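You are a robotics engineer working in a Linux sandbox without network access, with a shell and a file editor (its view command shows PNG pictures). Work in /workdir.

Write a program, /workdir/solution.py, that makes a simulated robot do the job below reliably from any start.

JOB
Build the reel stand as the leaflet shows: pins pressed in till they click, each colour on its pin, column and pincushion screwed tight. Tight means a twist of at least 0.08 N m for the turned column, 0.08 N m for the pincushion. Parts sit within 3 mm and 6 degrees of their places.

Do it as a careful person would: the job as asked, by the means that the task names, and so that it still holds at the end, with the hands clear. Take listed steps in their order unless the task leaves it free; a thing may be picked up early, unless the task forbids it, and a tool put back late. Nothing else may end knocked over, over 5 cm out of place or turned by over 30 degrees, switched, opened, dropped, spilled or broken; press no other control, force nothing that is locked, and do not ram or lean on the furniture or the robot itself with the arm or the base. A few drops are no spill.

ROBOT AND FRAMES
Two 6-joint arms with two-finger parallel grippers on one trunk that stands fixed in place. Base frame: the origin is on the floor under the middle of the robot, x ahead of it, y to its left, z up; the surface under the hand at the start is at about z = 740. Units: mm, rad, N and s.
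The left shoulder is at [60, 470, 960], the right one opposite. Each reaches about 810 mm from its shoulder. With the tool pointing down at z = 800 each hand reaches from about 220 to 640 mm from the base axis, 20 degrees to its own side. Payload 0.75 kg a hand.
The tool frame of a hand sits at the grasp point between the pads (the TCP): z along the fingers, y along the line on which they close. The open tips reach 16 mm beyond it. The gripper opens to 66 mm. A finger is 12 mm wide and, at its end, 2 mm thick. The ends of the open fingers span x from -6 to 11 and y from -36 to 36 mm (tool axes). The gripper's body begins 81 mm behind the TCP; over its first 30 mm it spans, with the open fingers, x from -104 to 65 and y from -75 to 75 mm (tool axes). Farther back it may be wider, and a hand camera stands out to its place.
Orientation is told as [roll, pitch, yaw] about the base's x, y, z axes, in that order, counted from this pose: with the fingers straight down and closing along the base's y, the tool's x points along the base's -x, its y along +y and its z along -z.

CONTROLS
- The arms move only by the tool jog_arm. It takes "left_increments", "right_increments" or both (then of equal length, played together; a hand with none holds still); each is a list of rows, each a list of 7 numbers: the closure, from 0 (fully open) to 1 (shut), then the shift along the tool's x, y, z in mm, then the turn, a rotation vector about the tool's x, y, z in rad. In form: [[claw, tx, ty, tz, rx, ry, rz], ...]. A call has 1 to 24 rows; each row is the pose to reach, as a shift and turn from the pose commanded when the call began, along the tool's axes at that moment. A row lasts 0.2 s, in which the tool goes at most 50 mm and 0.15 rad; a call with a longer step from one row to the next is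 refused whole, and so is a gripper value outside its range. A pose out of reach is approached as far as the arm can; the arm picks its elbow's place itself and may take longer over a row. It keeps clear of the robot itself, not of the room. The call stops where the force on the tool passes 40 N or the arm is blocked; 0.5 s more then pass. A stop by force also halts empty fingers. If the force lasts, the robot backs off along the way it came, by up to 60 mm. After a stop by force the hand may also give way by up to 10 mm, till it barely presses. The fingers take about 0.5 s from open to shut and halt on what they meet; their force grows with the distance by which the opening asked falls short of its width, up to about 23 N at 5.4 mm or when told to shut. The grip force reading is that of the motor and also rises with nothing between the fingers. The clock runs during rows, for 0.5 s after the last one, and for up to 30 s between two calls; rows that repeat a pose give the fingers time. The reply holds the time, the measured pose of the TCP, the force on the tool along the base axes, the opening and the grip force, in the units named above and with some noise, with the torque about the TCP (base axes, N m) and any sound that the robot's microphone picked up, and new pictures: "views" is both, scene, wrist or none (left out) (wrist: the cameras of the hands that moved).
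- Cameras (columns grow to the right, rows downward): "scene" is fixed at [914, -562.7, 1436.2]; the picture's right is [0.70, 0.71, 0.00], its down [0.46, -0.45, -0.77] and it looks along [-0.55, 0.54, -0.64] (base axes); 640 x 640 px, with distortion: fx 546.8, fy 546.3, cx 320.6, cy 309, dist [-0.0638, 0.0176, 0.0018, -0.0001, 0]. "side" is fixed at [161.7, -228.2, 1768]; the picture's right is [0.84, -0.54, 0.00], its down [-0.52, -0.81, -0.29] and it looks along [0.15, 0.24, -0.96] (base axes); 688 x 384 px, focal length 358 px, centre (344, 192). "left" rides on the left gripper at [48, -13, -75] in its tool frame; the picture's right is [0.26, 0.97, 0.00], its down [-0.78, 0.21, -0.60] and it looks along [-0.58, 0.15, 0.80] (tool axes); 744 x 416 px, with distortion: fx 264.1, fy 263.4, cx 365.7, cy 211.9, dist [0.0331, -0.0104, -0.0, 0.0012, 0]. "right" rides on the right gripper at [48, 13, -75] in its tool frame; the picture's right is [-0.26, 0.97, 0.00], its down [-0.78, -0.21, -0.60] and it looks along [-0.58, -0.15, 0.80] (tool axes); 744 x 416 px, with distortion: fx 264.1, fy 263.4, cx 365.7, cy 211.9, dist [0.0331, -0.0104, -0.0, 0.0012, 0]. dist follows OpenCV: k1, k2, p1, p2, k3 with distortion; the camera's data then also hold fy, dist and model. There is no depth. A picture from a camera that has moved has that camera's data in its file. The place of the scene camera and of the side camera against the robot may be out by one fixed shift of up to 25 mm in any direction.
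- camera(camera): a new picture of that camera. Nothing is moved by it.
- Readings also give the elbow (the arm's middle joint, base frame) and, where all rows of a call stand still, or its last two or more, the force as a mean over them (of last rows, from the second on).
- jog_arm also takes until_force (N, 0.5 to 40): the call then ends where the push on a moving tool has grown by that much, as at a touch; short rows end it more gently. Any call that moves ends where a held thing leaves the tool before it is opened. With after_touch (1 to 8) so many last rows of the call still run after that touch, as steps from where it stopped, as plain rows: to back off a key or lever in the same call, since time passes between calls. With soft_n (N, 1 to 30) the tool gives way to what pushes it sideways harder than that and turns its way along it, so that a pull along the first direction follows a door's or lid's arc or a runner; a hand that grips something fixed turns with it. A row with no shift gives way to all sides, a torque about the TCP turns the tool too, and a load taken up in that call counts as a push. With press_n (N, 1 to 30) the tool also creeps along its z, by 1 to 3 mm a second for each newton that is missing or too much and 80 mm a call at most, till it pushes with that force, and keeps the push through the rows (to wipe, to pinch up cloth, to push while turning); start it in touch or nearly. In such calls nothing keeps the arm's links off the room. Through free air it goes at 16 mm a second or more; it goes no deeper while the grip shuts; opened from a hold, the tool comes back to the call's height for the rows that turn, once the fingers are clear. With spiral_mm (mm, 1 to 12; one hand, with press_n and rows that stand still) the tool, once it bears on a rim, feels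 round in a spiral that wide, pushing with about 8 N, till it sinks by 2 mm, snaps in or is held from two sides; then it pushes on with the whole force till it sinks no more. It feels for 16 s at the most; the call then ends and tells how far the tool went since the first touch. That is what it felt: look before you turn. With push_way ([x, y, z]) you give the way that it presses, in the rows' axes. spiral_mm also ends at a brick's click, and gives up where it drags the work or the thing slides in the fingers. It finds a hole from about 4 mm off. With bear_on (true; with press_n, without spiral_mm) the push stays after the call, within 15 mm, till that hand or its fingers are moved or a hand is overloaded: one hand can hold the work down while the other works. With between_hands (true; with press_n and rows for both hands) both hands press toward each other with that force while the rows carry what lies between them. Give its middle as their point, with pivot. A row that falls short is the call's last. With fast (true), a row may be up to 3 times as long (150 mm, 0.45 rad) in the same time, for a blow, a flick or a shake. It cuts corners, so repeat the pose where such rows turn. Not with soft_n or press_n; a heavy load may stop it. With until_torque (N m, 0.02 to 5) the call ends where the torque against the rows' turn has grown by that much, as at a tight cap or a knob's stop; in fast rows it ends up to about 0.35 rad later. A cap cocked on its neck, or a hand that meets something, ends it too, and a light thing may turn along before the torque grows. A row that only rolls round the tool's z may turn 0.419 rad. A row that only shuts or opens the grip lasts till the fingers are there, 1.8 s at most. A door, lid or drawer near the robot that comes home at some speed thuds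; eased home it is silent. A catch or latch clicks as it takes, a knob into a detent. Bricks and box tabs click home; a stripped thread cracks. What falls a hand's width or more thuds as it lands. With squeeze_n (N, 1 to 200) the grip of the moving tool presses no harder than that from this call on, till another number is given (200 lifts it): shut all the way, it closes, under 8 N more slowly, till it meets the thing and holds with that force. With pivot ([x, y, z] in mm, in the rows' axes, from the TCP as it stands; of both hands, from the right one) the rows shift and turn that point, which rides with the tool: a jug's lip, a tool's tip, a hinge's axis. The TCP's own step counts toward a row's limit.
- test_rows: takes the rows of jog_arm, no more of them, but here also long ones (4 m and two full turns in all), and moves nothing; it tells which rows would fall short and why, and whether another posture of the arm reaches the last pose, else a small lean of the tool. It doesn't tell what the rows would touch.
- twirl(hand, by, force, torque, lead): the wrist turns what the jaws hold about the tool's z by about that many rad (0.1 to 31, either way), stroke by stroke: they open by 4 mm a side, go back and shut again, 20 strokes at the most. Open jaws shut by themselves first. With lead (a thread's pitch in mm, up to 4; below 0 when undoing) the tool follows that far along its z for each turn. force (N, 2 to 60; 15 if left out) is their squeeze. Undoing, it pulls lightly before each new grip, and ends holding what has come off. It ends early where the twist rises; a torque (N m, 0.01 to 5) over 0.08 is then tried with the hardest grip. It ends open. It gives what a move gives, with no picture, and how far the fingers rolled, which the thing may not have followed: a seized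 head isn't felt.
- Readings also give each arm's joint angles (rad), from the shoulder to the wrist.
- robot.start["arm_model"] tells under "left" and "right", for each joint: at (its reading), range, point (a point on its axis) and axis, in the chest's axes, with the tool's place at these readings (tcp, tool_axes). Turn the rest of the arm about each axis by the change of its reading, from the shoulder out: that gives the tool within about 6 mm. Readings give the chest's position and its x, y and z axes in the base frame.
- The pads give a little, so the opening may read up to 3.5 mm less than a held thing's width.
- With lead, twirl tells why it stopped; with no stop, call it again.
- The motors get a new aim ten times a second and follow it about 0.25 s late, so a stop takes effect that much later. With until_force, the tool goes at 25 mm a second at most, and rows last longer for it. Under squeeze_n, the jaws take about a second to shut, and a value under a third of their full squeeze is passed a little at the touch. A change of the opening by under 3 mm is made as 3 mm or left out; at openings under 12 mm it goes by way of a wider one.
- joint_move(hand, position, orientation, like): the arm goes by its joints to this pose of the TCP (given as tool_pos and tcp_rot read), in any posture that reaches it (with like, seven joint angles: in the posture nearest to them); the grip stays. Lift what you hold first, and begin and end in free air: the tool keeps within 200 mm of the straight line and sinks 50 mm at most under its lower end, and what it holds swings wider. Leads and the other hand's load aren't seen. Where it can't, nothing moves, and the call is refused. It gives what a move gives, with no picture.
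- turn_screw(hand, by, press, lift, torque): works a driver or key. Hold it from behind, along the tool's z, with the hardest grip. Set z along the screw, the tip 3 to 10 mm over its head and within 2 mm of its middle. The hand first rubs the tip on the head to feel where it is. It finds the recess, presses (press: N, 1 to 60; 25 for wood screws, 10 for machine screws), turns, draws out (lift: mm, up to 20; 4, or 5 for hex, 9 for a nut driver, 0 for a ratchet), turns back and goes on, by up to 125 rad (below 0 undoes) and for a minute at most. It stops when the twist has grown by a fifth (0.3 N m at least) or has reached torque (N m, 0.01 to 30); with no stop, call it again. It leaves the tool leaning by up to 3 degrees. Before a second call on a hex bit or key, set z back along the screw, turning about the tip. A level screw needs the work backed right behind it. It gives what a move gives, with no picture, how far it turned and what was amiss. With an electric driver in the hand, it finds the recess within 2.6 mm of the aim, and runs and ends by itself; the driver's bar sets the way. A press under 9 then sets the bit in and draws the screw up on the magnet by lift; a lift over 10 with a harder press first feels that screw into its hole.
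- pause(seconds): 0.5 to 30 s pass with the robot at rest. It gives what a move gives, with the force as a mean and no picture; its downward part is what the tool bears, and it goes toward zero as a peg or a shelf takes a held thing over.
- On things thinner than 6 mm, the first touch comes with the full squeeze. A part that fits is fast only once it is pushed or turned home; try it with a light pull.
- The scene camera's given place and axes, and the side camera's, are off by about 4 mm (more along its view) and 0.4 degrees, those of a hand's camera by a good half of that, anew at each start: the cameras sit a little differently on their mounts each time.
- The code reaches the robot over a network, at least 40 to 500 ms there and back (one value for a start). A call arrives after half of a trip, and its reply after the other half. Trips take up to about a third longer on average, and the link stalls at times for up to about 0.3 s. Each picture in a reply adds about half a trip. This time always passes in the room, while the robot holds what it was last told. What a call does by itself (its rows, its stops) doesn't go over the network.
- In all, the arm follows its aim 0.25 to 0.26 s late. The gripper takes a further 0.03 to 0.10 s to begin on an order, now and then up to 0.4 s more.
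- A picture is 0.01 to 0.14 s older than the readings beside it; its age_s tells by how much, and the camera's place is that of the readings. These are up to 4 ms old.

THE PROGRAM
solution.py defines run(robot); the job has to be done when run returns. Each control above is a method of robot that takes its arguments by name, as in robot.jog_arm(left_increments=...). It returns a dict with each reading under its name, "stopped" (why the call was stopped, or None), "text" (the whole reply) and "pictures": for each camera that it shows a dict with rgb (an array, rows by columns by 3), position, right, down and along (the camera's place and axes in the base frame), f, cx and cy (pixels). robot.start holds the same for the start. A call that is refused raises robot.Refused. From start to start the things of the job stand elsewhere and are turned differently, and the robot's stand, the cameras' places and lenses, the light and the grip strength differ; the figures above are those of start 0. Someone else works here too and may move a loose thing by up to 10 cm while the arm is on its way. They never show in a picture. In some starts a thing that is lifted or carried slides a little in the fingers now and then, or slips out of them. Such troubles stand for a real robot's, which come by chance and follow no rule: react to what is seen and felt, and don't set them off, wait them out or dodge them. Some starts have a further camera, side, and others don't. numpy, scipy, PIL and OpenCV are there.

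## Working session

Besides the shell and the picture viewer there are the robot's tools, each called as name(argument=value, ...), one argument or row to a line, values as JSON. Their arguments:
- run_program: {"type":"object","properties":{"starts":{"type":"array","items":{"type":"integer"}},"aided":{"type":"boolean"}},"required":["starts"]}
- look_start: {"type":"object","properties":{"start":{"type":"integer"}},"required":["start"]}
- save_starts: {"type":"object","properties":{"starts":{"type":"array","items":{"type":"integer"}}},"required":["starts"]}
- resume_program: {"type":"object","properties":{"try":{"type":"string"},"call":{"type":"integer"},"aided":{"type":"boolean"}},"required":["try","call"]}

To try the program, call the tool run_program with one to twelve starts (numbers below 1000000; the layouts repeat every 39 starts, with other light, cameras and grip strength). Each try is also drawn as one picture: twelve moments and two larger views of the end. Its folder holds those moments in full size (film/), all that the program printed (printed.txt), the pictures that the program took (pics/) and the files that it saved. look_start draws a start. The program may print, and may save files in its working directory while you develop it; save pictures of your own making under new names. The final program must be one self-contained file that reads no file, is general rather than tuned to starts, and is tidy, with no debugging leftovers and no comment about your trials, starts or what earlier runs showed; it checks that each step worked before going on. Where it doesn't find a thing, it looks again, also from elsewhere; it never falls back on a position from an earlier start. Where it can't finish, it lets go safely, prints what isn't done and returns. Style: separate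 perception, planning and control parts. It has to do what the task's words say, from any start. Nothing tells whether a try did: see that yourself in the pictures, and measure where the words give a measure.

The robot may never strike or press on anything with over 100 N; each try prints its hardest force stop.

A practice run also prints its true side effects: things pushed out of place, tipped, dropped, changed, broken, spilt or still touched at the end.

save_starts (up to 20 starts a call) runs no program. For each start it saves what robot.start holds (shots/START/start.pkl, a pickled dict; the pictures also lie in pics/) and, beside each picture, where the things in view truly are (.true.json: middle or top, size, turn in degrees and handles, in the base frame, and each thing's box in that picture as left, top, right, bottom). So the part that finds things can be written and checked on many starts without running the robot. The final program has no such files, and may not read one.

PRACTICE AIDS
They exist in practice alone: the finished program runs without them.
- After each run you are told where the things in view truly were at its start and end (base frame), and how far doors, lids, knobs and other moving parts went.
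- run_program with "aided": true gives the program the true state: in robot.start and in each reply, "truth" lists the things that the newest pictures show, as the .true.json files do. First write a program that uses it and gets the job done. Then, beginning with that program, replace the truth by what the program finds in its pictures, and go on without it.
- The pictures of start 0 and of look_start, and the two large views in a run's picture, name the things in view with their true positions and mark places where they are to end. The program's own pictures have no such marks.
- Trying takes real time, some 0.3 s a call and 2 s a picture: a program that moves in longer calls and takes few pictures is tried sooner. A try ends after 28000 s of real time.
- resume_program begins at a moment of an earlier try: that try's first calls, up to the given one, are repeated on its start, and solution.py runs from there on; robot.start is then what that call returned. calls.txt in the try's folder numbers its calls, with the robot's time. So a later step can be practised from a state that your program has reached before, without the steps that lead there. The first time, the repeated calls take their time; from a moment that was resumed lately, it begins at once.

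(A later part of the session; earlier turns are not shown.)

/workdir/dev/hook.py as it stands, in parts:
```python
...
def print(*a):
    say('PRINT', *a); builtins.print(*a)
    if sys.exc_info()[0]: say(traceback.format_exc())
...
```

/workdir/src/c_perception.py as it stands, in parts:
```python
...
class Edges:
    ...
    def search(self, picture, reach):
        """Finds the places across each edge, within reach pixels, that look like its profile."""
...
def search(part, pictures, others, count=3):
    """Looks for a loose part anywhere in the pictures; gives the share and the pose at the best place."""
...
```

```bash
cd /workdir; grep ^WG runs/037_*/dev.log | cut -c1-200 | head -150; cat dev/wg1.py
```

```text
runs/037_start198/dev.log:WG l pitch 20 grip 20 before[-0.5 -0.1  9.1] at[ 0.1 -0.1  9. ] lag 3.4 V0 [-4.2 -0.6  3.7] IN0 then err[0.  0.8 0.2] tilt 5/7 yaw -15/-107
runs/037_start198/dev.log:WG r pitch 5 grip 20 before[-1.3 -1.6  8.4] at[-1.  -1.6  8.4] lag 2.8 V1 [-0.6 -0.7  2.5] IN0 then err[ 1.   0.1 -2.4] tilt 1/4 yaw -45/-148
runs/037_start198/dev.log:WG r pitch 5 grip 20 before[ 0.9 -0.7  7.1] at[ 2.4 -0.6  7.2] lag 4.6 V2 [ 2.8 -3.   6.8] IN0 then err[ 0.7 -0.1 -3.3] tilt 6/0 yaw -46/-151
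runs/037_start198/dev.log:WG r pitch 11 grip 19 before[1.2 0.1 7.2] at[1.4 0.1 7.1] lag 4.5 V0 [-0.6 -0.6  6.6] IN0 then err[ 1.   0.6 -3.1] tilt 11/9 yaw -46/-151
runs/037_start198/dev.log:WG l pitch 35 grip 20 before[ 0.4 -0.1  6.4] at[ 0.8 -0.2  3.6] lag 1.0 DIRECT then err[ 0.1 -0.3 -0.5] tilt 0/1 yaw -45/-135
runs/037_start198/dev.log:WG l pitch 35 grip 20 before[ 0.  -0.4  9.3] at[ 0.  -0.3  5.5] lag -0.1 DIRECT then err[ 0.1 -0.5  0.3] tilt 8/1 yaw -44/-135
runs/037_start198/dev.log:WG l pitch 27 grip 19 before[ 0.4 -0.1  9.8] at[1.2 0.3 9.8] lag 4.2 V1 [ 2.4 -0.4  7.4] [ 1.1 -0.6  5.6] IN1 then err[ 0.7 -0.9  0.8] tilt 0/2 yaw -75/-176
runs/037_start198/dev.log:WG l pitch 27 grip 20 before[ 0.8 -0.1  6.7] at[-0.3 -0.3  1.9] lag -0.7 DIRECT then err[-0.2 -0.2  0.5] tilt 0/2 yaw -75/-176
runs/037_start198/dev.log:WG l pitch 27 grip 20 before[-0.1 -0.5  6.3] at[-0.3 -0.3  3.5] lag 0.9 DIRECT then err[ 0.2 -0.7 -0.2] tilt 1/0 yaw -75/-177
runs/037_start198/dev.log:WG l pitch 27 grip 19 before[-0.1 -0.3  9.4] at[-0.6 -0.5  5.3] lag -0.3 DIRECT then err[ 0.5 -0.3  0.3] tilt 3/2 yaw -75/-176
runs/037_start198/dev.log:WG l pitch 23 grip 20 before[-0.5 -0.4  8.5] at[-0.5 -0.2  5.1] lag -0.5 DIRECT then err[ 0.1 -0.1 -0.2] tilt 0/1 yaw -75/-177
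runs/037_start198/dev.log:WG l pitch 24 grip 20 before[ 1.2 -0.5 10.2] at[ 1.5 -0.2  9.8] lag 4.2 V2 [-1.6 -0.5  4.5] IN0 then err[-0.3  0.1  0.4] tilt 3/2 yaw -76/-179
runs/037_start198/dev.log:WG l pitch 21 grip 20 before[-1.   0.2  9. ] at[-0.9  0.3  5.3] lag -0.3 DIRECT then err[0.2 0.4 0.4] tilt 0/1 yaw -76/-179
runs/037_start198/dev.log:WG l pitch 40 grip 20 before[-0.4  0.1  7.2] at[-0.3 -0.   3.4] lag 0.8 DIRECT then err[-0.4  0.2 -0.6] tilt 0/0 yaw 45/-45
runs/037_start198/dev.log:WG l pitch 40 grip 20 before[ 0.  -0.2  9.3] at[-0.6  0.1  5.8] lag 0.2 DIRECT then err[-0.5 -0.3  0.2] tilt 0/0 yaw 45/-45
runs/037_start198/dev.log:WG l pitch 40 grip 20 before[ 1.3  0.2 10.5] at[1.6 0.5 9.9] lag 4.3 V0 [-0.4 -0.   7.3] [-1.5  0.1  5.4] IN1 then err[-0.1 -0.5 -0.6] tilt 5/2 yaw 44/-46
runs/037_start198/dev.log:WG l pitch 36 grip 20 before[2.1 0.7 9.4] at[2.2 0.6 9.4] lag 3.8 V1 [1.9 0.3 6.6] IN0 then err[-0.1 -0.3 -0.6] tilt 0/5 yaw 44/-46
runs/037_start198/dev.log:WG l pitch 36 grip 20 before[ 1.  -1.3  9.7] at[ 1.9 -0.6  9.1] lag 3.5 V2 [-0.  -0.2  5.5] IN0 then err[ 0.  -0.4 -0.1] tilt 0/2 yaw 43/-48
runs/037_start198/dev.log:WG l pitch 36 grip 20 before[ 1.2 -1.7  9.5] at[ 1.9 -1.8  9.4] lag 3.8 V0 [-0.8  0.2  5.1] IN0 then err[-0.2  0.  -0.9] tilt 1/2 yaw 43/-48
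runs/037_start221/dev.log:WG l pitch 30 grip 22 before[-0.  -0.2  9.4] at[ 0.3 -0.2  9.4] lag 3.8 V2 [-2.5 -0.3  4.5] IN0 then err[-0.8  0.1 -0.3] tilt 5/3 yaw -15/-109
runs/037_start221/dev.log:WG l pitch 26 grip 22 before[0.3 0.4 9.1] at[1.  0.2 9.1] lag 3.5 V0 [-2.3 -0.1  1.7] IN0 then err[-0.3 -0.1 -0.1] tilt 0/1 yaw -15/-119
runs/037_start221/dev.log:WG l pitch 26 grip 22 before[ 1.7  0.2 10. ] at[2.6 0.1 9.5] lag 3.9 V1 [ 2.7 -1.8  9.6] [ -1.5 -14.1   3.8] IN1 then err[-0.1  0.3  0.4] tilt 0/2 yaw -16/-123
runs/037_start221/dev.log:WG l pitch 26 grip 22 before[ 0.2  0.4 10. ] at[ 0.9  0.4 10. ] lag 4.4 V2 [0.7 0.9 9.9] [-5.  11.6 -0.2] IN1 then err[0.  1.  0.1] tilt 4/1 yaw -16/-124
runs/037_start221/dev.log:WG l pitch 31 grip 22 before[-0.4 -1.2  9.3] at[ 1.6 -1.3  9.5] lag 3.9 V0 [ 0.4 -1.5  9.1] [ 0.2 -0.3  8.9] [-5.3 13.1 -1.6] IN2 then err[-0.5  0.6 -1.1] tilt 0/1 yaw -15/-1
runs/037_start221/dev.log:WG l pitch 30 grip 22 before[ 0.6 -0.7  8.6] at[ 1.2 -0.7  8.5] lag 5.9 V1 [ 3.3 -0.3  8.6] [  0.1 -13.6   0.8] IN1 then err[ 0.5  0.8 -2.2] tilt 1/5 yaw -16/-126
runs/037_start221/dev.log:WG l pitch 30 grip 22 before[-0.5  0.8  8.1] at[0.1 0.8 8. ] lag 5.4 V2 [-1.1  0.   7.8] [-2.6 -1.2  7.4] [-4.7 -0.8  1.6] IN2 then err[-0.6  0.7 -2.5] tilt 14/9 yaw -15/-123
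runs/037_start221/dev.log:WG l pitch 30 grip 22 before[-0.7  0.   6.2] at[-1.4 -0.5  1.9] lag -0.7 DIRECT then err[-0.4  1.   0. ] tilt 3/0 yaw -75/-165
runs/037_start221/dev.log:WG l pitch 27 grip 22 before[-0.5  0.5  9.1] at[-0.4  0.   5.7] lag 0.1 DIRECT then err[0.1 1.3 0.6] tilt 0/2 yaw -75/-166
runs/037_start221/dev.log:WG l pitch 28 grip 22 before[ 1.4 -1.7 10.6] at[ 3.3 -0.8 10.4] lag 4.8 V0 [ 1.5 -2.1 10.2] [ 1.  -1.1  7.5] [-3.6 -0.8  2.5] IN2 then err[ 0.3  1.1 -1.7] tilt 0/4 yaw -75/17
runs/037_start221/dev.log:WG l pitch 27 grip 22 before[-0.1  0.3  9.4] at[0.2 0.5 9.3] lag 3.7 V1 [1.5 0.8 9.3] [  2.6 -12.6   0.3] IN1 then err[-0.6  2.1 -2.2] tilt 18/11 yaw -77/174
runs/037_start221/dev.log:WG l pitch 30 grip 22 before[0.1 0.1 9. ] at[0.3 0.4 3.1] lag 0.5 DIRECT then err[ 0.2  0.2 -0. ] tilt 2/1 yaw 59/-34
runs/037_start221/dev.log:WG l pitch 28 grip 21 before[-0.3  0.1  8.7] at[-0.6  0.5  4.3] lag -1.3 DIRECT then err[ 0.3  0.7 -0.1] tilt 0/0 yaw 59/-36
runs/037_start221/dev.log:WG l pitch 28 grip 22 before[-0.7  0.3  6.3] at[-0.7  0.3  2.8] lag 0.2 DIRECT then err[ 0.9 -0.   0.1] tilt 3/3 yaw 58/-42
runs/037_start221/dev.log:WG l pitch 25 grip 22 before[ 0.4 -0.8  9.4] at[ 0.8 -0.9  9.3] lag 3.7 V2 [-3.3  0.3  2.8] IN0 then err[ 0.3  0.7 -0.8] tilt 9/9 yaw 58/-47
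runs/037_start221/dev.log:WG l pitch 16 grip 22 before[-0.7 -1.2 11.6] at[-0.7 -0.2  8.7] lag -0.3 DIRECT then err[ 0.6  0.7 -0.1] tilt 0/0 yaw 45/-59
runs/037_start221/dev.log:WG l pitch 17 grip 22 before[ 1.1  0.5 10.5] at[ 1.1  0.3 10.1] lag 4.1 V0 [-3.2 -0.5  2.6] IN0 then err[ 0.2  0.  -0.5] tilt 9/9 yaw 45/-60
runs/037_start250/dev.log:WG l pitch 20 grip 20 before[-0.8 -0.5  7.6] at[-0.6 -0.6  4.2] lag -1.4 DIRECT then err[-0.2 -0.1 -0.1] tilt 0/0 yaw -15/-105
runs/037_start250/dev.log:WG l pitch 20 grip 20 before[ 0.5 -1.   9.6] at[ 0.8 -0.7  9.3] lag 3.8 V1 [ 0.8 -0.3  4.4] IN0 then err[0.5 0.1 0.6] tilt 2/3 yaw -15/-105
runs/037_start250/dev.log:WG l pitch 22 grip 20 before[-1.4 -0.2  9.1] at[-1.2 -0.3  5.2] lag -0.4 DIRECT then err[ 0.2 -0.1 -0.2] tilt 0/1 yaw -15/-104
runs/037_start250/dev.log:WG l pitch 23 grip 20 before[-0.2  0.2  9.7] at[0.7 0.1 9.7] lag 4.1 V2 [-1.9 -0.6  6. ] IN0 then err[-0.1 -0.2  0.5] tilt 1/2 yaw -15/-104
runs/037_start250/dev.log:WG l pitch 23 grip 20 before[ 1.3 -0.2 10. ] at[ 1.7 -0.1 10. ] lag 4.4 V0 [ 0.7 -0.9  9.6] [-0.8 -1.   8.9] [-3.8 -1.3  4.6] IN2 then err[ 0.7  0.2 -1.4] tilt 1/7 yaw -15/-1
runs/037_start250/dev.log:WG r pitch 5 grip 20 before[-0.3  0.8  9.3] at[-0.3  0.4  6. ] lag 0.4 DIRECT then err[ 0.2 -0.  -0.2] tilt 0/1 yaw -45/-134
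runs/037_start250/dev.log:WG r pitch 5 grip 20 before[-0.3 -0.1  9. ] at[-0.7 -0.2  4. ] lag -1.6 DIRECT then err[0.2 0.5 0.3] tilt 1/2 yaw -45/-133
runs/037_start250/dev.log:WG r pitch 3 grip 20 before[-0.7 -0.4  6.9] at[-0.  -0.3  4.5] lag -1.1 DIRECT then err[-0.4 -0.  -0.1] tilt 1/0 yaw -45/-133
runs/037_start250/dev.log:WG r pitch 3 grip 20 before[ 1.5 -0.3  9.9] at[ 2.3 -0.1  9.6] lag 4.0 V1 [ 0.1 -0.6  3.7] IN0 then err[-0.1  0.5 -0. ] tilt 2/1 yaw -45/-130
runs/037_start250/dev.log:WG r pitch 5 grip 20 before[-0.3 -0.2  6.3] at[-0.1  0.1  3.3] lag 0.7 DIRECT then err[-0.5  0.5  0.1] tilt 0/1 yaw -45/-129
runs/037_start250/dev.log:WG r pitch 5 grip 20 before[ 0.1 -0.5  6.7] at[-0.1 -0.4  5.5] lag -0.1 DIRECT then err[-0.   0.1 -0.4] tilt 1/1 yaw -45/-128
runs/037_start250/dev.log:WG r pitch 5 grip 20 before[-0.7 -0.3  8.7] at[-1.1 -0.5  5.4] lag -0.2 DIRECT then err[0.2 0.5 0. ] tilt 0/2 yaw -45/-127
runs/037_start250/dev.log:WG l pitch 35 grip 20 before[0.3 0.1 7.3] at[-0.6  0.3  2.6] lag 0.0 DIRECT then err[-0.5 -0.4  0.3] tilt 0/1 yaw 45/-45
runs/037_start250/dev.log:WG l pitch 35 grip 21 before[-0.6  0.4  8.9] at[-0.5  0.   5.5] lag -0.1 DIRECT then err[ 0.1 -0.2  0.4] tilt 0/0 yaw 45/-45
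runs/037_start250/dev.log:WG l pitch 36 grip 20 before[0.3 1.8 9.8] at[ 1.5  1.4 10. ] lag 4.4 V2 [-0.7  0.2  7.5] [-1.9 -0.2  5.1] IN1 then err[-0.2 -0.3 -0.2] tilt 6/4 yaw 45/-45
runs/037_start250/dev.log:WG l pitch 30 grip 19 before[0.8 0.5 6.8] at[0.9 0.3 4.1] lag 1.5 DIRECT then err[-0.4 -0.2 -0.5] tilt 1/3 yaw 45/-44
runs/037_start250/dev.log:WG l pitch 30 grip 20 before[ 0.  -1.   9.4] at[ 1.2 -1.3  9.6] lag 4.0 V0 [ 0.6 -1.9  9.6] [-1.5 -7.5  9.2] [-4.3  7.6 -1.8] IN2 then err[ 1.2  1.5 -0.5] tilt 17/21 yaw 46/-
runs/037_start259/dev.log:WG l pitch 30 grip 20 before[1.  1.7 9.9] at[2.2 1.3 9.8] lag 4.2 V1 [ 3.8 -2.6  9.6] [  2.8 -12.    8.7] [-1. 13. -1.] IN2 then err[ 0.2 -0.2 -2. ] tilt 12/6 yaw -14/-119
runs/037_start259/dev.log:WG r pitch 15 grip 21 before[-1.7  0.7  9.4] at[-0.7  0.6  9.3] lag 3.7 V2 [-3.3 -0.6  4.4] IN0 then err[ 0.2 -0.4 -0.2] tilt 10/11 yaw -60/-161
runs/037_start259/dev.log:WG r pitch 4 grip 21 before[-0.2  1.7  9.6] at[0.1 1.3 9.5] lag 3.9 V0 [-1.3  0.3  6.9] IN0 then err[ 0.6 -0.  -0.6] tilt 1/1 yaw -0/-103
runs/037_start259/dev.log:WG r pitch 4 grip 22 before[-0.  -0.7  9. ] at[-0.1 -0.8  8.7] lag 3.1 V1 [-1.5  0.4  3.1] IN0 then err[ 0.  -0.3 -0.8] tilt 0/2 yaw 0/-104
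runs/037_start259/dev.log:WG r pitch 4 grip 21 before[-0.5 -0.9  8.9] at[-0.6 -0.8  8.6] lag 3.0 V2 [-1.9  0.4  6.2] IN0 then err[ 0.4 -0.3 -2.2] tilt 2/4 yaw 1/-104
runs/037_start259/dev.log:WG r pitch 2 grip 21 before[-0.8 -0.3  8.1] at[-0.9  0.1  3.8] lag 1.2 DIRECT then err[ 0.   0.1 -1.3] tilt 1/1 yaw 1/-105
runs/037_start259/dev.log:WG r pitch 2 grip 21 before[-0.3 -0.3  8.7] at[-0.4 -0.4  8.4] lag 2.8 V0 [-2.   0.9  3.9] IN0 then err[-0.1 -0.2 -0.7] tilt 2/3 yaw 1/-105
runs/037_start259/dev.log:WG r pitch -0 grip 21 before[-0.5 -0.1  7.3] at[-0.5 -0.1  2.8] lag 0.3 DIRECT then err[ 0.4  0.4 -0.9] tilt 1/2 yaw 1/-105
runs/037_start259/dev.log:WG r pitch -2 grip 21 before[-1.4  0.8  8.3] at[-1.4  0.6  4.9] lag -0.7 DIRECT then err[ 0.5 -0.1 -0.7] tilt 0/1 yaw 1/-105
runs/037_start259/dev.log:WG l pitch 31 grip 21 before[ 0.4  3.1 10.2] at[ 1.5  2.9 10.1] lag 4.5 V1 [ 2.3 -0.8  9.6] [-3.3 14.2 -0.4] IN1 then err[ 0.3 -0.4 -0.6] tilt 0/2 yaw -44/-133
runs/037_start259/dev.log:WG l pitch 31 grip 21 before[0.1 0.4 9.6] at[0.1 0.7 5.9] lag 0.3 DIRECT then err[ 0.3  0.1 -1.1] tilt 3/1 yaw -44/-131
runs/037_start259/dev.log:WG l pitch 27 grip 22 before[ 0.4  0.5 10. ] at[-0.1  0.3  5.8] lag 0.2 DIRECT then err[ 0.5 -0.5  0.1] tilt 0/1 yaw -43/-128
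runs/037_start259/dev.log:WG l pitch 27 grip 22 before[ 1.8  1.4 10.7] at[ 2.5  1.4 10.9] lag 5.3 V2 [-1.2 -0.2  6.3] IN0 then err[-0.4 -0.6 -0. ] tilt 3/2 yaw -43/-122
runs/037_start284/dev.log:WG l pitch 21 grip 32 before[ 2.2 -1.3 10.5] at[ 3.3 -1.2 10.2] lag 4.6 V2 [ 0.7 -0.4  6.6] IN0 then err[-0.6  0.4 -0. ] tilt 0/2 yaw -15/-105
runs/037_start284/dev.log:WG l pitch 20 grip 32 before[-0.5 -0.2  9.4] at[ 0.1 -0.3  5.7] lag 0.1 DIRECT then err[-0.4  0.8  0.4] tilt 0/2 yaw -15/-105
runs/037_start284/dev.log:WG l pitch 21 grip 32 before[ 0.2  1.6 10.3] at[ 0.6  1.5 10.3] lag 4.7 V0 [-2.3 -0.3  7. ] IN0 then err[-0.4  0.1  0.3] tilt 2/2 yaw -15/-106
runs/037_start284/dev.log:WG l pitch 18 grip 32 before[-0.3  0.1  7.8] at[-0.  -0.3  5.4] lag -0.2 DIRECT then err[-0.1  0.1  0.2] tilt 0/1 yaw -15/-106
runs/037_start284/dev.log:WG l pitch 18 grip 32 before[ 1.8  0.5 10.9] at[ 2.4  0.6 10.9] lag 5.3 V1 [ 4.5 -1.8 10.7] [-3.8 13.8  0. ] IN1 then err[-0.1 -0.2 -0. ] tilt 6/3 yaw -14/-107
runs/037_start284/dev.log:WG l pitch 24 grip 32 before[-0.9  0.   8.7] at[-0.  0.  9.] lag 3.4 V2 [-1.8 -0.3  7.5] [-3.4 -0.2  5.5] IN1 then err[ 0.4  0.3 -0.4] tilt 0/5 yaw -14/-106
runs/037_start284/dev.log:WG l pitch 24 grip 32 before[ 0.5 -1.1  9.9] at[ 1.  -1.1  9.8] lag 4.2 V0 [-3.1 -0.2  4.1] IN0 then err[-0.1  0.5 -1.2] tilt 0/5 yaw -14/-105
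runs/037_start284/dev.log:WG r pitch 5 grip 32 before[-0.4 -0.1  8.1] at[-0.2  0.1  4.5] lag -1.1 DIRECT then err[-0.4  0.7  0.2] tilt 0/1 yaw -30/-122
runs/037_start284/dev.log:WG r pitch 5 grip 32 before[-0.5  1.8  9.4] at[-0.3  1.8  9.4] lag 3.8 V1 [2.4 1.8 9.5] [-0.4 -0.2  1.5] IN1 then err[-0.1 -0.1 -0.2] tilt 1/1 yaw -30/-134
runs/037_start284/dev.log:WG r pitch 5 grip 32 before[0.  0.5 8.6] at[-0.8  0.2  4.1] lag -1.5 DIRECT then err[ 0.1  0.  -0.9] tilt 0/1 yaw -30/-134
runs/037_start284/dev.log:WG r pitch 5 grip 32 before[-0.8 -0.5  6.5] at[-0.4 -0.3  2.1] lag -3.5 DIRECT then err[-0.7 -0.3 -0.3] tilt 0/0 yaw -30/-135
runs/037_start284/dev.log:WG r pitch 6 grip 32 before[ 1.2 -1.5 10.4] at[ 1.4 -1.5 10.3] lag 4.7 V2 [-0.6 -0.5  4.7] IN0 then err[0.1 0.3 0.7] tilt 4/5 yaw -30/-135
runs/037_start284/dev.log:WG r pitch 2 grip 32 before[ 1.7 -0.4 10.2] at[ 1.8 -0.3 10.2] lag 4.6 V0 [-1.1 -0.6  4.5] IN0 then err[-0.9 -0.3  0.8] tilt 1/2 yaw -30/-135
runs/037_start284/dev.log:WG r pitch -1 grip 32 before[-1.  -0.1  6.5] at[-0.8 -0.2  3.7] lag -1.9 DIRECT then err[-0.5 -0.   0.1] tilt 1/0 yaw -29/-135
runs/037_start284/dev.log:WG l pitch 36 grip 31 before[ 0.6 -0.7  9. ] at[ 2.5 -0.4  9.2] lag 6.6 V1 [ 0.6 -0.   1.7] IN0 then err[-1.2  0.8 -0.3] tilt 6/2 yaw 45/-58
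runs/037_start284/dev.log:WG l pitch 29 grip 32 before[-0.   1.7 10.3] at[ 0.1  1.8 10.2] lag 4.6 V2 [-0.2 -0.2 10.1] [-9.6  6.5  0.6] IN1 then err[ 0.5  0.1 -0.2] tilt 8/10 yaw 15/-92
runs/037_start302/dev.log:WG l pitch 11 grip 25 before[ 0.8 -0.2  9.8] at[ 1.5 -0.2  9.8] lag 4.2 V2 [ 0.5 -0.3  9.7] [-1.7  0.1  5.2] IN1 then err[-0.1  0.1 -0.3] tilt 1/1 yaw -15/-99
runs/037_start302/dev.log:WG l pitch 10 grip 25 before[-1.6 -1.5  9.4] at[-0.9 -1.4  9.1] lag 3.5 V0 [-1.4 -1.6  9. ] [-4.9  0.7  2.7] IN1 then err[-0.6  0.7 -1.2] tilt 11/8 yaw -14/-93
runs/037_start302/dev.log:WG r pitch 15 grip 25 before[ 0.3 -0.9  6.4] at[-0.1 -0.8  2.9] lag 0.3 DIRECT then err[ 0.3 -0.1  0.2] tilt 1/0 yaw 91/15
runs/037_start302/dev.log:WG r pitch 15 grip 26 before[0.9 0.6 9.7] at[0.7 0.5 8.9] lag 3.3 V1 [-0.2 -0.6  4.3] IN0 then err[ 0.4 -0.  -0.6] tilt 0/0 yaw 90/15
runs/037_start302/dev.log:WG r pitch 15 grip 25 before[-0.5  0.2  8.8] at[-0.2  0.2  5.2] lag -0.4 DIRECT then err[0.5 0.2 0.3] tilt 0/0 yaw 91/15
runs/037_start302/dev.log:WG r pitch 14 grip 25 before[ 0.1 -1.   8.5] at[ 0.  -0.9  5.7] lag 0.1 DIRECT then err[-0.3  0.7 -0.4] tilt 1/0 yaw 90/15
runs/037_start302/dev.log:WG r pitch 15 grip 25 before[ 0.1 -0.5  6.2] at[ 0.4 -0.1  2.3] lag -0.3 DIRECT then err[-0.   0.7 -0.3] tilt 0/0 yaw 90/14
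runs/037_start302/dev.log:WG r pitch 15 grip 25 before[-0.2 -0.4  8.8] at[-0.2 -0.6  6. ] lag 0.4 DIRECT then err[0.6 0.4 0.3] tilt 1/1 yaw 90/15
runs/037_start302/dev.log:WG r pitch 15 grip 25 before[0.3 0.6 9.4] at[0.5 0.3 8.9] lag 3.3 V2 [-1.6 -0.7  5.8] IN0 then err[-0.2  0.4 -0.1] tilt 4/4 yaw 90/16
runs/037_start302/dev.log:WG l pitch 25 grip 24 before[0.7 0.8 8.7] at[0.9 0.8 8.6] lag 3.0 V0 [-2.3  0.6  3.6] IN0 then err[-0.1  1.   0. ] tilt 6/3 yaw -30/-121
runs/037_start302/dev.log:WG l pitch 19 grip 25 before[ 0.9 -0.8 10.1] at[ 1.2 -0.7  9.8] lag 4.2 V1 [0.1 0.7 3.4] IN0 then err[-1.2  0.5  1.1] tilt 3/1 yaw 0/-92
runs/037_start302/dev.log:WG l pitch 16 grip 25 before[ 0.3 -0.7  9.9] at[ 0.4 -0.6  9.7] lag 4.1 V2 [-0.4  0.4  7.1] IN0 then err[-0.6  0.5  0.7] tilt 0/1 yaw 0/-92
runs/037_start302/dev.log:WG l pitch 16 grip 25 before[ 0.4 -0.5 10.3] at[ 0.4 -0.5 10. ] lag 4.4 V0 [-1.6  0.4  5.8] IN0 then err[-1.1  0.5  0.5] tilt 1/0 yaw -0/-93
runs/037_start302/dev.log:WG l pitch 16 grip 25 before[ 0.8 -0.5 10.7] at[ 1.2 -0.6 10.7] lag 5.1 V1 [ 2.5 -1.4 10.2] [ 2.4 -3.   9.9] [ -7.7 -12.3   3.6] IN2 then err[-0.3  0.5  0.3] tilt 3/4 yaw -1/
runs/037_start302/dev.log:WG l pitch 13 grip 25 before[ 1.4 -1.  10.4] at[ 1.6 -1.1  9.7] lag 4.1 V2 [ 0.5 -1.4  9.6] [-1.1  0.2  5.3] IN1 then err[-1.1  0.3 -0.1] tilt 0/1 yaw -1/-95
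runs/037_start302/dev.log:WG l pitch 13 grip 26 before[-0.3 -0.5  9.3] at[ 0.3 -0.9  9.2] lag 3.6 V0 [-2.   0.8  5.2] IN0 then err[-0.2  0.2 -0.6] tilt 0/2 yaw -2/-94
runs/037_start302/dev.log:WG l pitch 13 grip 25 before[-0.3 -0.5  9.8] at[ 0.6 -1.   9.8] lag 4.2 V1 [ 1.9 -2.   9.8] [-3.4 -9.4  8.5] [ 3.8 12.9  0.7] IN2 then err[-0.5  1.  -3.9] tilt 1/1 yaw -0/-93
runs/037_start304/dev.log:WG l pitch 30 grip 23 before[ 0.7 -0.9 10.1] at[ 1.7 -0.8  9.9] lag 4.3 V1 [4.  0.2 9.8] [ -3.2 -13.8  -0.6] IN1 then err[-0.3 -0.1 -0.9] tilt 7/5 yaw -16/-117
runs/037_start304/dev.log:WG l pitch 22 grip 23 before[-0.8  0.3  6.6] at[0.1 0.1 1.7] lag -3.9 DIRECT then err[-0.5  0.1  1.2] tilt 1/2 yaw -16/-117
runs/037_start304/dev.log:WG l pitch 23 grip 23 before[ 0.2 -0.   7. ] at[-0.  0.  3.] lag -2.6 DIRECT then err[-0.1  0.6  0.5] tilt 0/4 yaw -16/-118
runs/037_start304/dev.log:WG l pitch 23 grip 23 before[ 0.1 -0.5  7.7] at[ 0.  -0.2  2.3] lag -3.3 DIRECT then err[-0.7  0.1  0.5] tilt 1/0 yaw -16/-119
runs/037_start304/dev.log:WG l pitch 23 grip 23 before[-0.1  1.8 10.5] at[ 1.8  1.5 10.5] lag 4.8 V2 [-1.5 -0.5  6. ] IN0 then err[0.3 0.4 0.5] tilt 1/1 yaw -16/-119
runs/037_start304/dev.log:WG l pitch 23 grip 23 before[-1.  -0.2  8. ] at[-1.1 -0.1  4.4] lag -1.2 DIRECT then err[-0.1 -0.1 -0.1] tilt 0/0 yaw -16/-120
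runs/037_start304/dev.log:WG l pitch 23 grip 23 before[-1.2 -0.4  7.1] at[-0.6 -0.5  4.2] lag -1.4 DIRECT then err[-0.8  0.6  0.3] tilt 0/1 yaw -16/-120
runs/037_start304/dev.log:WG r pitch 20 grip 23 before[-1.3  0.5  9.9] at[-0.7 -0.1  4.8] lag -0.8 DIRECT then err[-0.  -0.1  0.3] tilt 1/1 yaw -45/-149
runs/037_start304/dev.log:WG r pitch 20 grip 23 before[-0.1 -0.8  6.8] at[-0.2 -1.   3.7] lag -1.9 DIRECT then err[-0.3  0.6  0.4] tilt 0/1 yaw -46/-149
runs/037_start304/dev.log:WG r pitch 20 grip 23 before[-0.4 -0.1  6.1] at[-0.5 -0.3  1.7] lag -0.9 DIRECT then err[0.2 0.1 0. ] tilt 4/4 yaw -46/-149
runs/037_start304/dev.log:WG r pitch 16 grip 23 before[0.1 0.9 9.7] at[ 0.1 -0.4  5.8] lag 0.2 DIRECT then err[-0.3  0.2  0.1] tilt 0/1 yaw -46/-150
runs/037_start304/dev.log:WG r pitch 16 grip 23 before[0.6 0.2 7.1] at[ 0.1 -0.   3.4] lag 0.8 DIRECT then err[ 0.1  0.2 -0.1] tilt 3/3 yaw -46/-150
runs/037_start304/dev.log:WG r pitch 13 grip 23 before[ 0.8 -0.6  9.4] at[ 1.8 -0.3  9.5] lag 3.9 V0 [-1.2 -0.3  5. ] IN0 then err[-1.1 -0.  -0.7] tilt 2/1 yaw -46/-150
runs/037_start304/dev.log:WG r pitch 11 grip 23 before[0.  0.2 7.6] at[0.4 0.  6. ] lag 0.4 DIRECT then err[-1.   0.4  0.2] tilt 0/1 yaw -46/-150
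runs/037_start304/dev.log:WG l pitch 30 grip 23 before[-0.2 -0.4  9.3] at[ 0.  -0.4  4.1] lag -1.5 DIRECT then err[-0.5  0.5  0.5] tilt 4/2 yaw -46/-153
runs/037_start304/dev.log:WG l pitch 26 grip 23 before[-0.3 -1.8 10.2] at[-0.4 -0.3  5.6] lag 0.0 DIRECT then err[0.1 0.3 0.2] tilt 0/1 yaw -46/-153
runs/037_start304/dev.log:WG l pitch 26 grip 23 before[-0.2  0.4  7.8] at[0.2 0.4 5.6] lag 0.1 DIRECT then err[-0.3 -0.1  0.1] tilt 0/2 yaw -45/-153
runs/037_start304/dev.log:WG l pitch 26 grip 23 before[-0.2 -0.5  9.2] at[-0.6 -0.5  5.9] lag 0.3 DIRECT then err[-0.2  0.3  0.8] tilt 0/0 yaw -45/-152
runs/037_start304/dev.log:WG l pitch 26 grip 23 before[-1.5  0.2  6.7] at[-1.3 -0.1  3.8] lag -1.8 DIRECT then err[-0.2  0.1  0.5] tilt 0/0 yaw -45/-152
runs/037_start304/dev.log:WG l pitch 26 grip 23 before[-1.2  0.2  7.3] at[-1.5 -0.1  3.8] lag -1.8 DIRECT then err[-0.2  0.  -0.1] tilt 0/0 yaw -45/-152
runs/037_start304/dev.log:WG l pitch 27 grip 23 before[-0.   1.2 10.9] at[ 0.8  1.  10.7] lag 5.1 V1 [ 2.8 -0.6 10.5] [  0.5 -15.1   7.8] [ -0.7 -11.8   2.5] IN2 then err[ 0.2 -0.2 -1.1] tilt 16/25 ya
runs/037_start310/dev.log:WG l pitch 20 grip 33 before[-0.5  0.3  6.2] at[-0.5  0.4  3.2] lag 0.6 DIRECT then err[ 0.1 -0.5 -0.1] tilt 2/1 yaw -15/-105
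runs/037_start310/dev.log:WG l pitch 18 grip 33 before[ 1.9 -1.1 10.2] at[ 2.9 -0.8 10.2] lag 4.6 V1 [ 3.9 -0.9  9.8] [4.2 5.7 9.8] [  1.9 -12.4   0.8] IN2 then err[-0.5 -0.3 -1.2] tilt 12/9 yaw -15/-
runs/037_start310/dev.log:WG l pitch 6 grip 34 before[ 0.1 -0.3 10.1] at[ 0.4 -0.1  7.4] lag 1.4 DIRECT then err[-0.  -0.7 -1. ] tilt 6/3 yaw 45/-48
runs/037_start310/dev.log:WG l pitch 12 grip 33 before[ 1.6 -0.3 11.3] at[ 1.8 -0.5 11.1] lag 5.1 V2 [-0.9 -2.4 11.3] [-2.   0.3  4.1] IN1 then err[-0.3 -0.7 -0.4] tilt 0/2 yaw 45/-48
runs/037_start310/dev.log:WG l pitch 12 grip 33 before[ 0.1 -1.7 11.3] at[ 0.7 -2.3 11.3] lag 5.3 V0 [-1.8 -0.   4.6] IN0 then err[-0.3 -0.3 -1.7] tilt 0/2 yaw 45/-48
runs/037_start310/dev.log:WG l pitch 12 grip 33 before[ 0.9 -2.3 11.4] at[ 1.3 -2.7 11.4] lag 5.4 V1 [ 2.6 -3.1 11.2] [-0.3 -9.3 11. ] [ -6.3 -10.8   3.8] IN2 then err[-0.3 -1.1 -0.7] tilt 1/3 yaw 44/
runs/037_start310/dev.log:WG l pitch 12 grip 33 before[ 0.2 -0.6 10.8] at[ 0.7 -0.8 10.7] lag 4.7 V2 [-1.8  0.2  5.6] IN0 then err[ 0.1 -0.  -1.2] tilt 0/3 yaw 44/-50
runs/037_start310/dev.log:WG l pitch 11 grip 34 before[-0.4  0.1  9.7] at[-0.3 -0.   6.8] lag 0.8 DIRECT then err[-0.1 -0.  -1.6] tilt 0/2 yaw 44/-50
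runs/037_start310/dev.log:WG l pitch 12 grip 33 before[-0.4 -0.9 10.2] at[-0.2 -0.8  9.9] lag 3.9 V0 [-1.9 -0.1  5. ] IN0 then err[-0.2 -0.2 -1. ] tilt 0/2 yaw 44/-50
runs/037_start310/dev.log:WG r pitch 40 grip 33 before[ 0.4 -0.3  9.6] at[-0.7 -0.3  4.7] lag -0.9 DIRECT then err[-1.3 -0.2 -0.4] tilt 0/1 yaw -76/-166
runs/037_start310/dev.log:WG r pitch 40 grip 33 before[-0.3 -0.5  9.1] at[-0.6 -0.3  6. ] lag 0.4 DIRECT then err[-1.2 -0.2  0.7] tilt 0/1 yaw -76/-166
runs/037_start310/dev.log:WG r pitch 40 grip 33 before[ 0.7  1.  10.3] at[ 0.6  1.3 10. ] lag 4.4 V1 [-0.6  0.1  4.2] IN0 then err[-1.6  0.5  0.2] tilt 1/1 yaw -76/-166
runs/037_start310/dev.log:WG r pitch 40 grip 33 before[-0.   0.4  8.9] at[0.1 0.8 8.8] lag 3.2 V2 [-1.  -0.8  3.9] IN0 then err[-1.   0.5  0.7] tilt 0/1 yaw -76/-167
runs/037_start310/dev.log:WG r pitch 40 grip 33 before[ 0.3  0.  10. ] at[0.2 0.  9.7] lag 4.1 V0 [-1.1 -0.4  7. ] IN0 then err[-1.2  0.6  0.4] tilt 0/1 yaw -77/-167
runs/037_start310/dev.log:WG r pitch 40 grip 33 before[ 1.   1.8 10.1] at[ 1.5  2.6 10. ] lag 4.4 V1 [1.6 3.8 9.8] [4.9 1.8 9.7] [ 8.1 -1.3  5.4] IN2 then err[-1.2  0.4 -0.6] tilt 13/14 yaw -79/-166
runs/037_start310/dev.log:WG l pitch 35 grip 33 before[-0.8  0.   6.2] at[-0.7  0.   2.4] lag -0.2 DIRECT then err[-1.  -0.6 -0. ] tilt 0/0 yaw 89/-2
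runs/037_start310/dev.log:WG l pitch 36 grip 33 before[ 0.3 -0.2  9.5] at[ 0.6 -0.2  9.4] lag 3.8 V2 [-2.5 -0.1  3.9] IN0 then err[-0.3 -0.2 -0.3] tilt 5/3 yaw 89/-2
runs/037_start310/dev.log:WG l pitch 30 grip 33 before[ 0.2 -0.4  8.2] at[ 0.1 -0.6  5.5] lag -0.1 DIRECT then err[-0.7  0.1 -0.1] tilt 6/1 yaw 89/-2
runs/037_start310/dev.log:WG l pitch 24 grip 33 before[0.9 0.1 8.6] at[ 0.8 -0.   5.9] lag 0.3 DIRECT then err[-0.5  0.1  0.5] tilt 0/1 yaw 60/-30
runs/037_start310/dev.log:WG l pitch 24 grip 33 before[-0.3  1.4 10.5] at[ 0.3  1.4 10.4] lag 4.8 V0 [-2.2 -0.8  5.5] IN0 then err[-0.7  0.7  0.2] tilt 4/3 yaw 59/-30
runs/037_start310/dev.log:WG l pitch 21 grip 33 before[ 1.7 -1.  10.7] at[ 2.4 -0.6 10.6] lag 5.0 V1 [ 2.6  0.1 10.6] [ 5.1 -2.6 10.2] [-8.7  9.9 -0.2] IN2 then err[-0.  -0.  -0.9] tilt 7/8 yaw 60/-31
runs/037_start318/dev.log:WG l pitch 21 grip 33 before[ 1.3  0.9 10.2] at[ 2.4  0.5 10.3] lag 4.7 V0 [ 1.3  0.5 10.4] [ -0.6 -11.1  10.1] [-4.1 13.8  0.2] IN2 then err[-0.3  0.3  0.6] tilt 0/2 yaw 1/-
runs/037_start318/dev.log:WG l pitch 20 grip 33 before[-0.8  0.3 10. ] at[-0.6  0.3 10. ] lag 4.4 V1 [-0.8  0.2  1.9] IN0 then err[-0.1 -0.1  0.5] tilt 0/2 yaw 1/-90
runs/037_start318/dev.log:WG l pitch 21 grip 33 before[ 1.7  0.2 10.8] at[ 2.5 -0.1 10.7] lag 5.1 V2 [ 0.4 -0.3  9.5] [-1.9  0.3  4.1] IN1 then err[-0.1  0.2  0.2] tilt 1/3 yaw 2/-90
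runs/037_start318/dev.log:WG l pitch 21 grip 33 before[ 1.8 -0.7 10.5] at[ 2.8 -0.9 10.5] lag 4.9 V0 [ 0.8 -1.9 10.5] [ -4.1 -13.9   5. ] IN1 then err[-0.1  0.6  0.4] tilt 4/1 yaw 1/-93
runs/037_start318/dev.log:WG l pitch 16 grip 33 before[-1.1 -0.5  6.1] at[-0.2 -0.6  2.6] lag -3.0 DIRECT then err[ -0.7   0.4 -21.6] tilt 0/3 yaw 1/-92
runs/037_start318/dev.log:WG l pitch 16 grip 33 before[ 0.7 -1.4  7.9] at[ 1.2 -1.5  5.5] lag -0.1 DIRECT then err[ -0.2   0.8 -21.8] tilt 0/3 yaw 1/-92
runs/037_start318/dev.log:WG l pitch 16 grip 33 before[ 1.4 -0.  11.6] at[-2.2  0.2  0.9] lag -7.7 DIRECT then err[ -0.4   0.3 -21.6] tilt 0/4 yaw 1/-92
runs/037_start318/dev.log:WG l pitch 20 grip 33 before[-0.6 -5.4 10.4] at[-0.4 -5.3 10.4] lag 4.8 V1 [ 2.1 -4.3 10.2] [ 0.6 -2.9 10.1] [-4.1 -0.6  0.8] IN2 then err[-0.   0.4 -2.1] tilt 13/8 yaw -45/-
runs/037_start318/dev.log:WG l pitch 6 grip 34 before[ 0.   0.4 12.5] at[-0.2  0.6  8.4] lag -0.6 DIRECT then err[ -0.8  -0.2 -33.5] tilt 0/5 yaw 15/-78
TIME_CAP = 520
def jiggle(arm, point, variant, stage):
    J = arm.calibration.jacobian(arm.q, point)[:3]
    a = np.arange(1, 17) * np.pi / 4; env = np.minimum(1, np.minimum(np.arange(1, 17), np.arange(15, -1, -1)) / 2)[:, None]
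    y = unit(arm.tool[:3, 1] * (1, 1, 0)); x = np.cross(y, UP)
    fx, fy = [(2, 2), (3.5, 3.5), (5, 5)][stage] if variant < 2 else [(1, 3), (1.5, 5), (2, 7)][stage]
    side = env * (np.outer(fx * np.cos(a), x) + np.outer(fy * np.sin(a), y))
    if variant == 1: aims = arm.aim + side @ J / STIFFNESS
    else: aims = arm.aim_for(arm.touch) + (side - 6 * UP) @ J / STIFFNESS
    arm.send(list(aims))
COUNT = [0]; RNG = np.random.default_rng(5)
_put = Handler.put
def put(b, arm, place):
    if not arm.load.slim: return _put(b, arm, place)
    hold = b.plan_put(arm, place); b.travel_to(arm, shift(z=place.depth + HEADROOM) @ hold.tool); b.see_load(arm)
    rng = np.random.default_rng(START() + 1000 * COUNT[0])
    for trial in range(7):
        offset = np.r_[rng.normal(0, .6, 2), 0]
        for k in range(2):
            arm.approach(b.tool_over(arm, place, offset + 3 * UP), 13 * UP, look=k == 0)
            if k == 0: b.see_load(arm)
        while True:
            before = b.miss(arm, place); borne = arm.lower(3); m = b.miss(arm, place)
            if borne or m[2] < place.entry - 2.5: break
        y = unit(arm.tool[:3, 1] * (1, 1, 0)); x = np.cross(y, UP); loc = lambda m: np.array([m @ x, m @ y, m[2]]).round(1)
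        o = f'WG {arm.name[0]} pitch {np.degrees(np.arcsin(-arm.tool[2, 0])):.0f} grip {arm.squeeze:.0f} before{loc(before)} at{loc(m)} lag {arm.lag:.1f}'
        if m[2] >= place.entry - 2.5:
            variant = (COUNT[0] + START()) % 3; COUNT[0] += 1; arm.touch = arm.q; o += f' V{variant}'
            for stage in range(3):
                jiggle(arm, (arm.tool @ arm.in_hand)[:3, 3], variant, stage); m2 = b.miss(arm, place); o += f' {loc(m2)}'
                if m2[2] < place.entry - 1.3: o += f' IN{stage}'; break
            else: o += ' OUT'
            arm.wanted = arm.q
        else: o += ' DIRECT'
        arm.glide(b.tool_over(arm, place, HEADROOM * UP), look=True, pace=6)
        b.see_load(arm, touched=True)
        say(o, 'then', versus(arm.load))
        if true_of(arm.load)[1] > 5: break
    return _put(b, arm, place)
Handler.put = put
Builder.push_in_grip = lambda b, pin, socket, covers: b.done.add(socket.name)
```

```bash
cd /workdir; cat > dev/wga.py <<'E'
import re,glob,numpy as np,collections
rows=[]
for f in sorted(glob.glob('runs/037_*/dev.log')):
    prev=None
    for l in open(f):
        if not l.startswith('WG'): continue
        m=re.search(r'tilt (\d+)/(\d+)',l); 
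        if not m: continue
        est,true=int(m[1]),int(m[2])
        v=re.search(r' V(\d)',l); res=re.search(r'(DIRECT|IN\d|OUT)',l)[1]
        at=[float(x) for x in re.search(r'at\[(.*?)\]',l)[1].split()]
        rows.append((f[5:17],l[3],v[1] if v else '-',res,est,true,at))
d=collections.defaultdict(list)
for r in rows: d[(r[2],r[3])].append(r[5])
for k in sorted(d): print(k,len(d[k]),'true tilt',sorted(d[k]))
print(len(rows))
E
python dev/wga.py; cat src/e_control.py
```

```text
('-', 'DIRECT') 99 true tilt [0, 0, 0, 0, 0, 0, 0, 0, 0, 0, 0, 0, 0, 0, 0, 0, 0, 0, 0, 0, 0, 0, 0, 0, 0, 0, 0, 0, 0, 0, 0, 0, 1, 1, 1, 1, 1, 1, 1, 1, 1, 1, 1, 1, 1, 1, 1, 1, 1, 1, 1, 1, 1, 1, 1, 1, 1, 1, 1, 1, 1, 1, 1, 1, 1, 1, 1, 1, 1, 2, 2, 2, 2, 2, 2, 2, 2, 2, 2, 2, 2, 2, 2, 2, 2, 3, 3, 3, 3, 3, 3, 4, 4, 4, 5, 5, 5, 5, 5]
('0', 'IN0') 23 true tilt [0, 1, 1, 1, 1, 1, 1, 1, 2, 2, 2, 2, 2, 2, 2, 3, 3, 3, 5, 5, 7, 9, 9]
('0', 'IN1') 6 true tilt [1, 1, 2, 4, 5, 8]
('0', 'IN2') 6 true tilt [1, 2, 4, 4, 7, 21]
('1', 'IN0') 14 true tilt [0, 1, 1, 1, 1, 1, 1, 2, 2, 2, 2, 3, 4, 5]
('1', 'IN1') 12 true tilt [0, 1, 1, 2, 2, 2, 3, 3, 4, 5, 5, 11]
('1', 'IN2') 11 true tilt [1, 3, 4, 6, 7, 8, 8, 9, 14, 15, 25]
('2', 'IN0') 20 true tilt [0, 1, 1, 1, 1, 2, 2, 2, 2, 2, 2, 3, 3, 3, 4, 4, 4, 5, 9, 11]
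('2', 'IN1') 11 true tilt [1, 1, 1, 2, 2, 3, 4, 5, 5, 6, 10]
('2', 'IN2') 3 true tilt [9, 9, 28]
205
# ====================================================================================== CONTROL

STIFFNESS = 1000 * np.array([60, 250, 200, 45, 75, 7])      # of the joints, N mm to the radian
ROWS_A_CALL, SHIFT_A_ROW, TURN_A_ROW = 24, 28., .11
STILL = np.zeros(6)


def eased(count):
    """Shares of a way, row by row, that begin and end gently."""
    steps = np.minimum(np.minimum(np.arange(count) / 2 + .4, (np.arange(count)[::-1] + .6) ** 1.5 / 5), 1)
    return np.cumsum(steps) / steps.sum()


def rows_between(a, b):
    """How many rows it takes from one pose to the other at full pace."""
    twist = twist_between(a, b)
    return max(norm(twist[:3]) / SHIFT_A_ROW, norm(twist[3:]) / TURN_A_ROW)


class Arm:
    """Moves one arm so that its soft joints come to rest where they are wanted.

    q is the posture as read, wanted the one last asked for, and aim what the motors are told for it.
    troubled lists the postures in which the present step has gone wrong. The listener is told of each
    catch that is heard, and where the pads then are.
    """

    def __init__(self, robot, name, board, listener):
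        self.robot, self.name, self.side, start = robot, name, 1 if name == 'right' else -1, robot.start
        chest = pose(np.transpose(start['chest axes']), start['chest position'])
        self.shoulder = chest @ shift(*start['arm_model'][name]['point'][1])
        self.calibration = Calibration(inv(board) @ self.shoulder, self.side)
        self.parked = inverse(pose(DOWN, (260, 40 * self.side, 40)))
        self.claw, self.load, self.in_hand, self.troubled = 0., None, None, []
        self.trim, self.arrivals, self.listener = np.zeros(6), 0, listener
        self._read(start)
        self.aim = self.wanted = self.q

    def _read(self, reply):
        R = Rotation.from_euler('xyz', reply[self.name + '_tcp_rot']).as_matrix() @ DOWN
        self.reply, self.opening = reply, reply[self.name + '_opening']
        rough = np.delete(reply[self.name + '_joint angles'], 2) * (self.side, 1, 1, self.side, 1, self.side)
        fine = inverse(inv(self.shoulder) @ pose(R, reply[self.name + '_tool_pos']))
        self.q = fine if np.abs(fine - rough).max() < .02 else rough
        for sound in re.findall('snap|click|pop', str(reply.get('heard'))):
            self.listener(sound, carry(self.tool, PAD))

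    @property
    def tool(self):
        return self.calibration.tool(self.q)

    @property
    def wanted_tool(self):
        return self.calibration.tool(self.wanted)

    @property
    def lag(self):
        """How far the pads are above where they are wanted."""
        return (self.tool - self.wanted_tool)[2] @ np.r_[PAD, 1]

    @property
    def squeeze(self):
        return self.reply[self.name + '_grasp_force']

    @property
    def twist(self):
        """The torque, in N m, that resists a clockwise turn about the vertical."""
        return self.reply[self.name + '_ft_torque'][2]

    def call(self, control, **arguments):
        try:
            self._read(getattr(self.robot, control)(**arguments))
        except self.robot.Refused as refusal:
            raise Trouble(f'the {self.name} arm refused: {refusal}')

    def aim_for(self, q, way=STILL):
        """The aim that brings each joint to rest at q after moving up (1), down (-1) or not at all (0)."""
        reach = norm(forward(q)[0][:2, 3]) / 1000
        sag, friction = [0, .042 * reach, .006, 0, .002, 0], [.004, .024 * reach, .004, .001, .002, .003]
        return q - sag + way * friction + self.trim

    def set_posture(self, q):
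        """Goes to q by the robot's own planning, which also tells what pose is commanded."""
        T = self.shoulder @ forward(self.aim_for(q))[0]
        self.call('joint_move', hand=self.name, position=T[:3, 3].tolist(),
                  orientation=Rotation.from_matrix(T[:3, :3] @ DOWN).as_euler('xyz').tolist())
        self.wanted, self.aim = q, self.aim_for(q)

    def send(self, aims, claws=None, look=False, **options):
        """Plays the joint aims, a row each, or more where one is too far from the last."""
        rows, before = [], self.aim
        for aim, claw in zip(aims, [self.claw] * len(aims) if claws is None else claws):
            count = int(rows_between(forward(before)[0], forward(aim)[0]) / 1.3) + 1
            rows += [(claw, between) for between in np.linspace(before, aim, count + 1)[1:]]
            before = aim
        while rows:
            now, rows = rows[:ROWS_A_CALL], rows[ROWS_A_CALL:]
            steps = [(claw, inv(forward(self.aim)[0]) @ forward(aim)[0]) for claw, aim in now]
            steps = [np.r_[claw, T[:3, 3], rotvec(T[:3, :3])].tolist() for claw, T in steps]
            self.call('jog_arm', **{self.name + '_increments': steps}, views='wrist' if look and not rows else 'none',
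                      **options)
            self.claw, self.aim = now[-1]
            if self.reply['stopped'] or 'out of reach' in self.reply['text']:
                self.aim = self.wanted = self.q
                raise Trouble(f'the {self.name} arm was stopped: {self.reply["stopped"] or "out of reach"}')

    def follow(self, path, look=False):
        """Moves through the postures of path, taking up each joint's play before it turns back."""
        path = np.vstack([self.wanted, path])
        ways = np.sign(np.diff(path, axis=0)) * (np.abs(np.diff(path, axis=0)) > 1e-5)
        ways[:, np.ptp(path, axis=0) < 1e-3] = 0
        self.wanted = path[-1]
        self.send([self.aim_for(q, way) for q, way in zip(path, [ways[0], *ways])], look=look)

    def travel(self, corners, look=False):
        """Moves briskly through the given postures."""
        self.trim, self.arrivals, self.wanted = np.zeros(6), 0, self.q
        corners = [self.q, *corners]
        dense = np.vstack([np.linspace(p, q, 12) for p, q in zip(corners, corners[1:])])
        poses = [forward(q)[0] for q in dense]
        rows = np.r_[0, np.cumsum([rows_between(a, b) + 1e-9 for a, b in zip(poses, poses[1:])])]
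        at = eased(int(rows[-1]) + 4) * rows[-1]
        self.follow(np.transpose([np.interp(at, rows, joint) for joint in dense.T]), look)

    def line(self, tool, pace):
        """Postures on the straight line to this tool pose, about pace mm apart."""
        start = self.wanted_tool
        twist = twist_between(start, tool)
        count = int(max(norm(twist[:3]) / pace, norm(twist[3:]) / .06)) + 3
        return self.checked(self.calibration.joints(np.array([nudge(start, share * twist) for share in eased(count)])))

    def around(self, axis, tool, angles, heights):
        """Postures that carry this tool pose round the vertical through the point axis."""
        path = self.calibration.joints(np.array([shift(*axis + UP * z) @ spin(angle) @ shift(*-axis) @ tool
                                                 for angle, z in zip(angles, heights)]))
        return self.checked(path)

    def checked(self, path):
        if not np.isfinite(path).all() or np.abs(np.diff(np.vstack([self.wanted, path]), axis=0)).max() > .6:
            raise Trouble(f'the {self.name} arm cannot reach there')
        return path

    def glide(self, tool, look=False, pace=10.):
        self.follow(self.line(tool, pace), look)

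    def lower(self, step, expected=False):
        """Goes down by step; tells whether the hand then bears on something, which takes less to tell
        where a touch is expected."""
        lag = self.lag
        self.glide(shift(z=-step) @ self.wanted_tool, pace=2.5)
        return self.lag > 5.5 or self.lag - lag > 2 and (expected or self.lag > 2.6)

    def approach(self, tool, back, look=False):
        """Comes slowly to a tool pose in free air, from that pose shifted by back. Every joint arrives
        from the same side each time, so what it misses by is made up for from then on."""
        end, lead_in = self.calibration.joints(tool), self.line(shift(*back) @ tool, 14)
        way = lead_in[-1] - end
        way = np.where(np.abs(way) < .006, .006, way)
        self.follow(np.vstack([lead_in[:-2], end + np.outer((1, .6, .3, .12, 0), way)]), look)
        self.arrivals += 1
        self.trim = self.trim - np.clip(self.q - end, -.015, .015) * max(1 / (self.arrivals + .3), .3)

    def hold(self, opening=None, look=False, **options):
        """Stays where it is while the fingers go to this opening."""
        claw = self.claw if opening is None else 1 - opening / FULL_OPENING
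        self.send([self.aim] * 2, [claw, claw], look, **options)

    def push(self, force, look=False):
        """Stays in the wanted posture while the pads push with this force."""
        torques = self.calibration.jacobian(self.wanted, carry(self.wanted_tool, PAD))[:3].T @ force
        aim = self.aim_for(self.wanted) + torques / STIFFNESS
        self.send([(self.aim + aim) / 2, aim, aim, aim], look=look)

    def relax(self, opening=None):
        """Stops pushing on what the hand touches, then takes the fingers to this opening."""
        self.wanted = self.q
        aim, claw = self.aim_for(self.q), self.claw if opening is None else 1 - opening / FULL_OPENING
        self.send([aim] * 4, [self.claw] * 2 + [claw] * 2)

    def retreat(self, way):
        """Backs out along the way, as far as the arm reaches, and makes sure of what is commanded."""
        self.wanted = self.q
        for share in (1, .6, .3):
            if np.isfinite(self.calibration.joints(shift(*share * way) @ self.tool)).all():
                self.glide(shift(*share * way) @ self.tool, pace=8)
                break
        self.set_posture(self.wanted)
```

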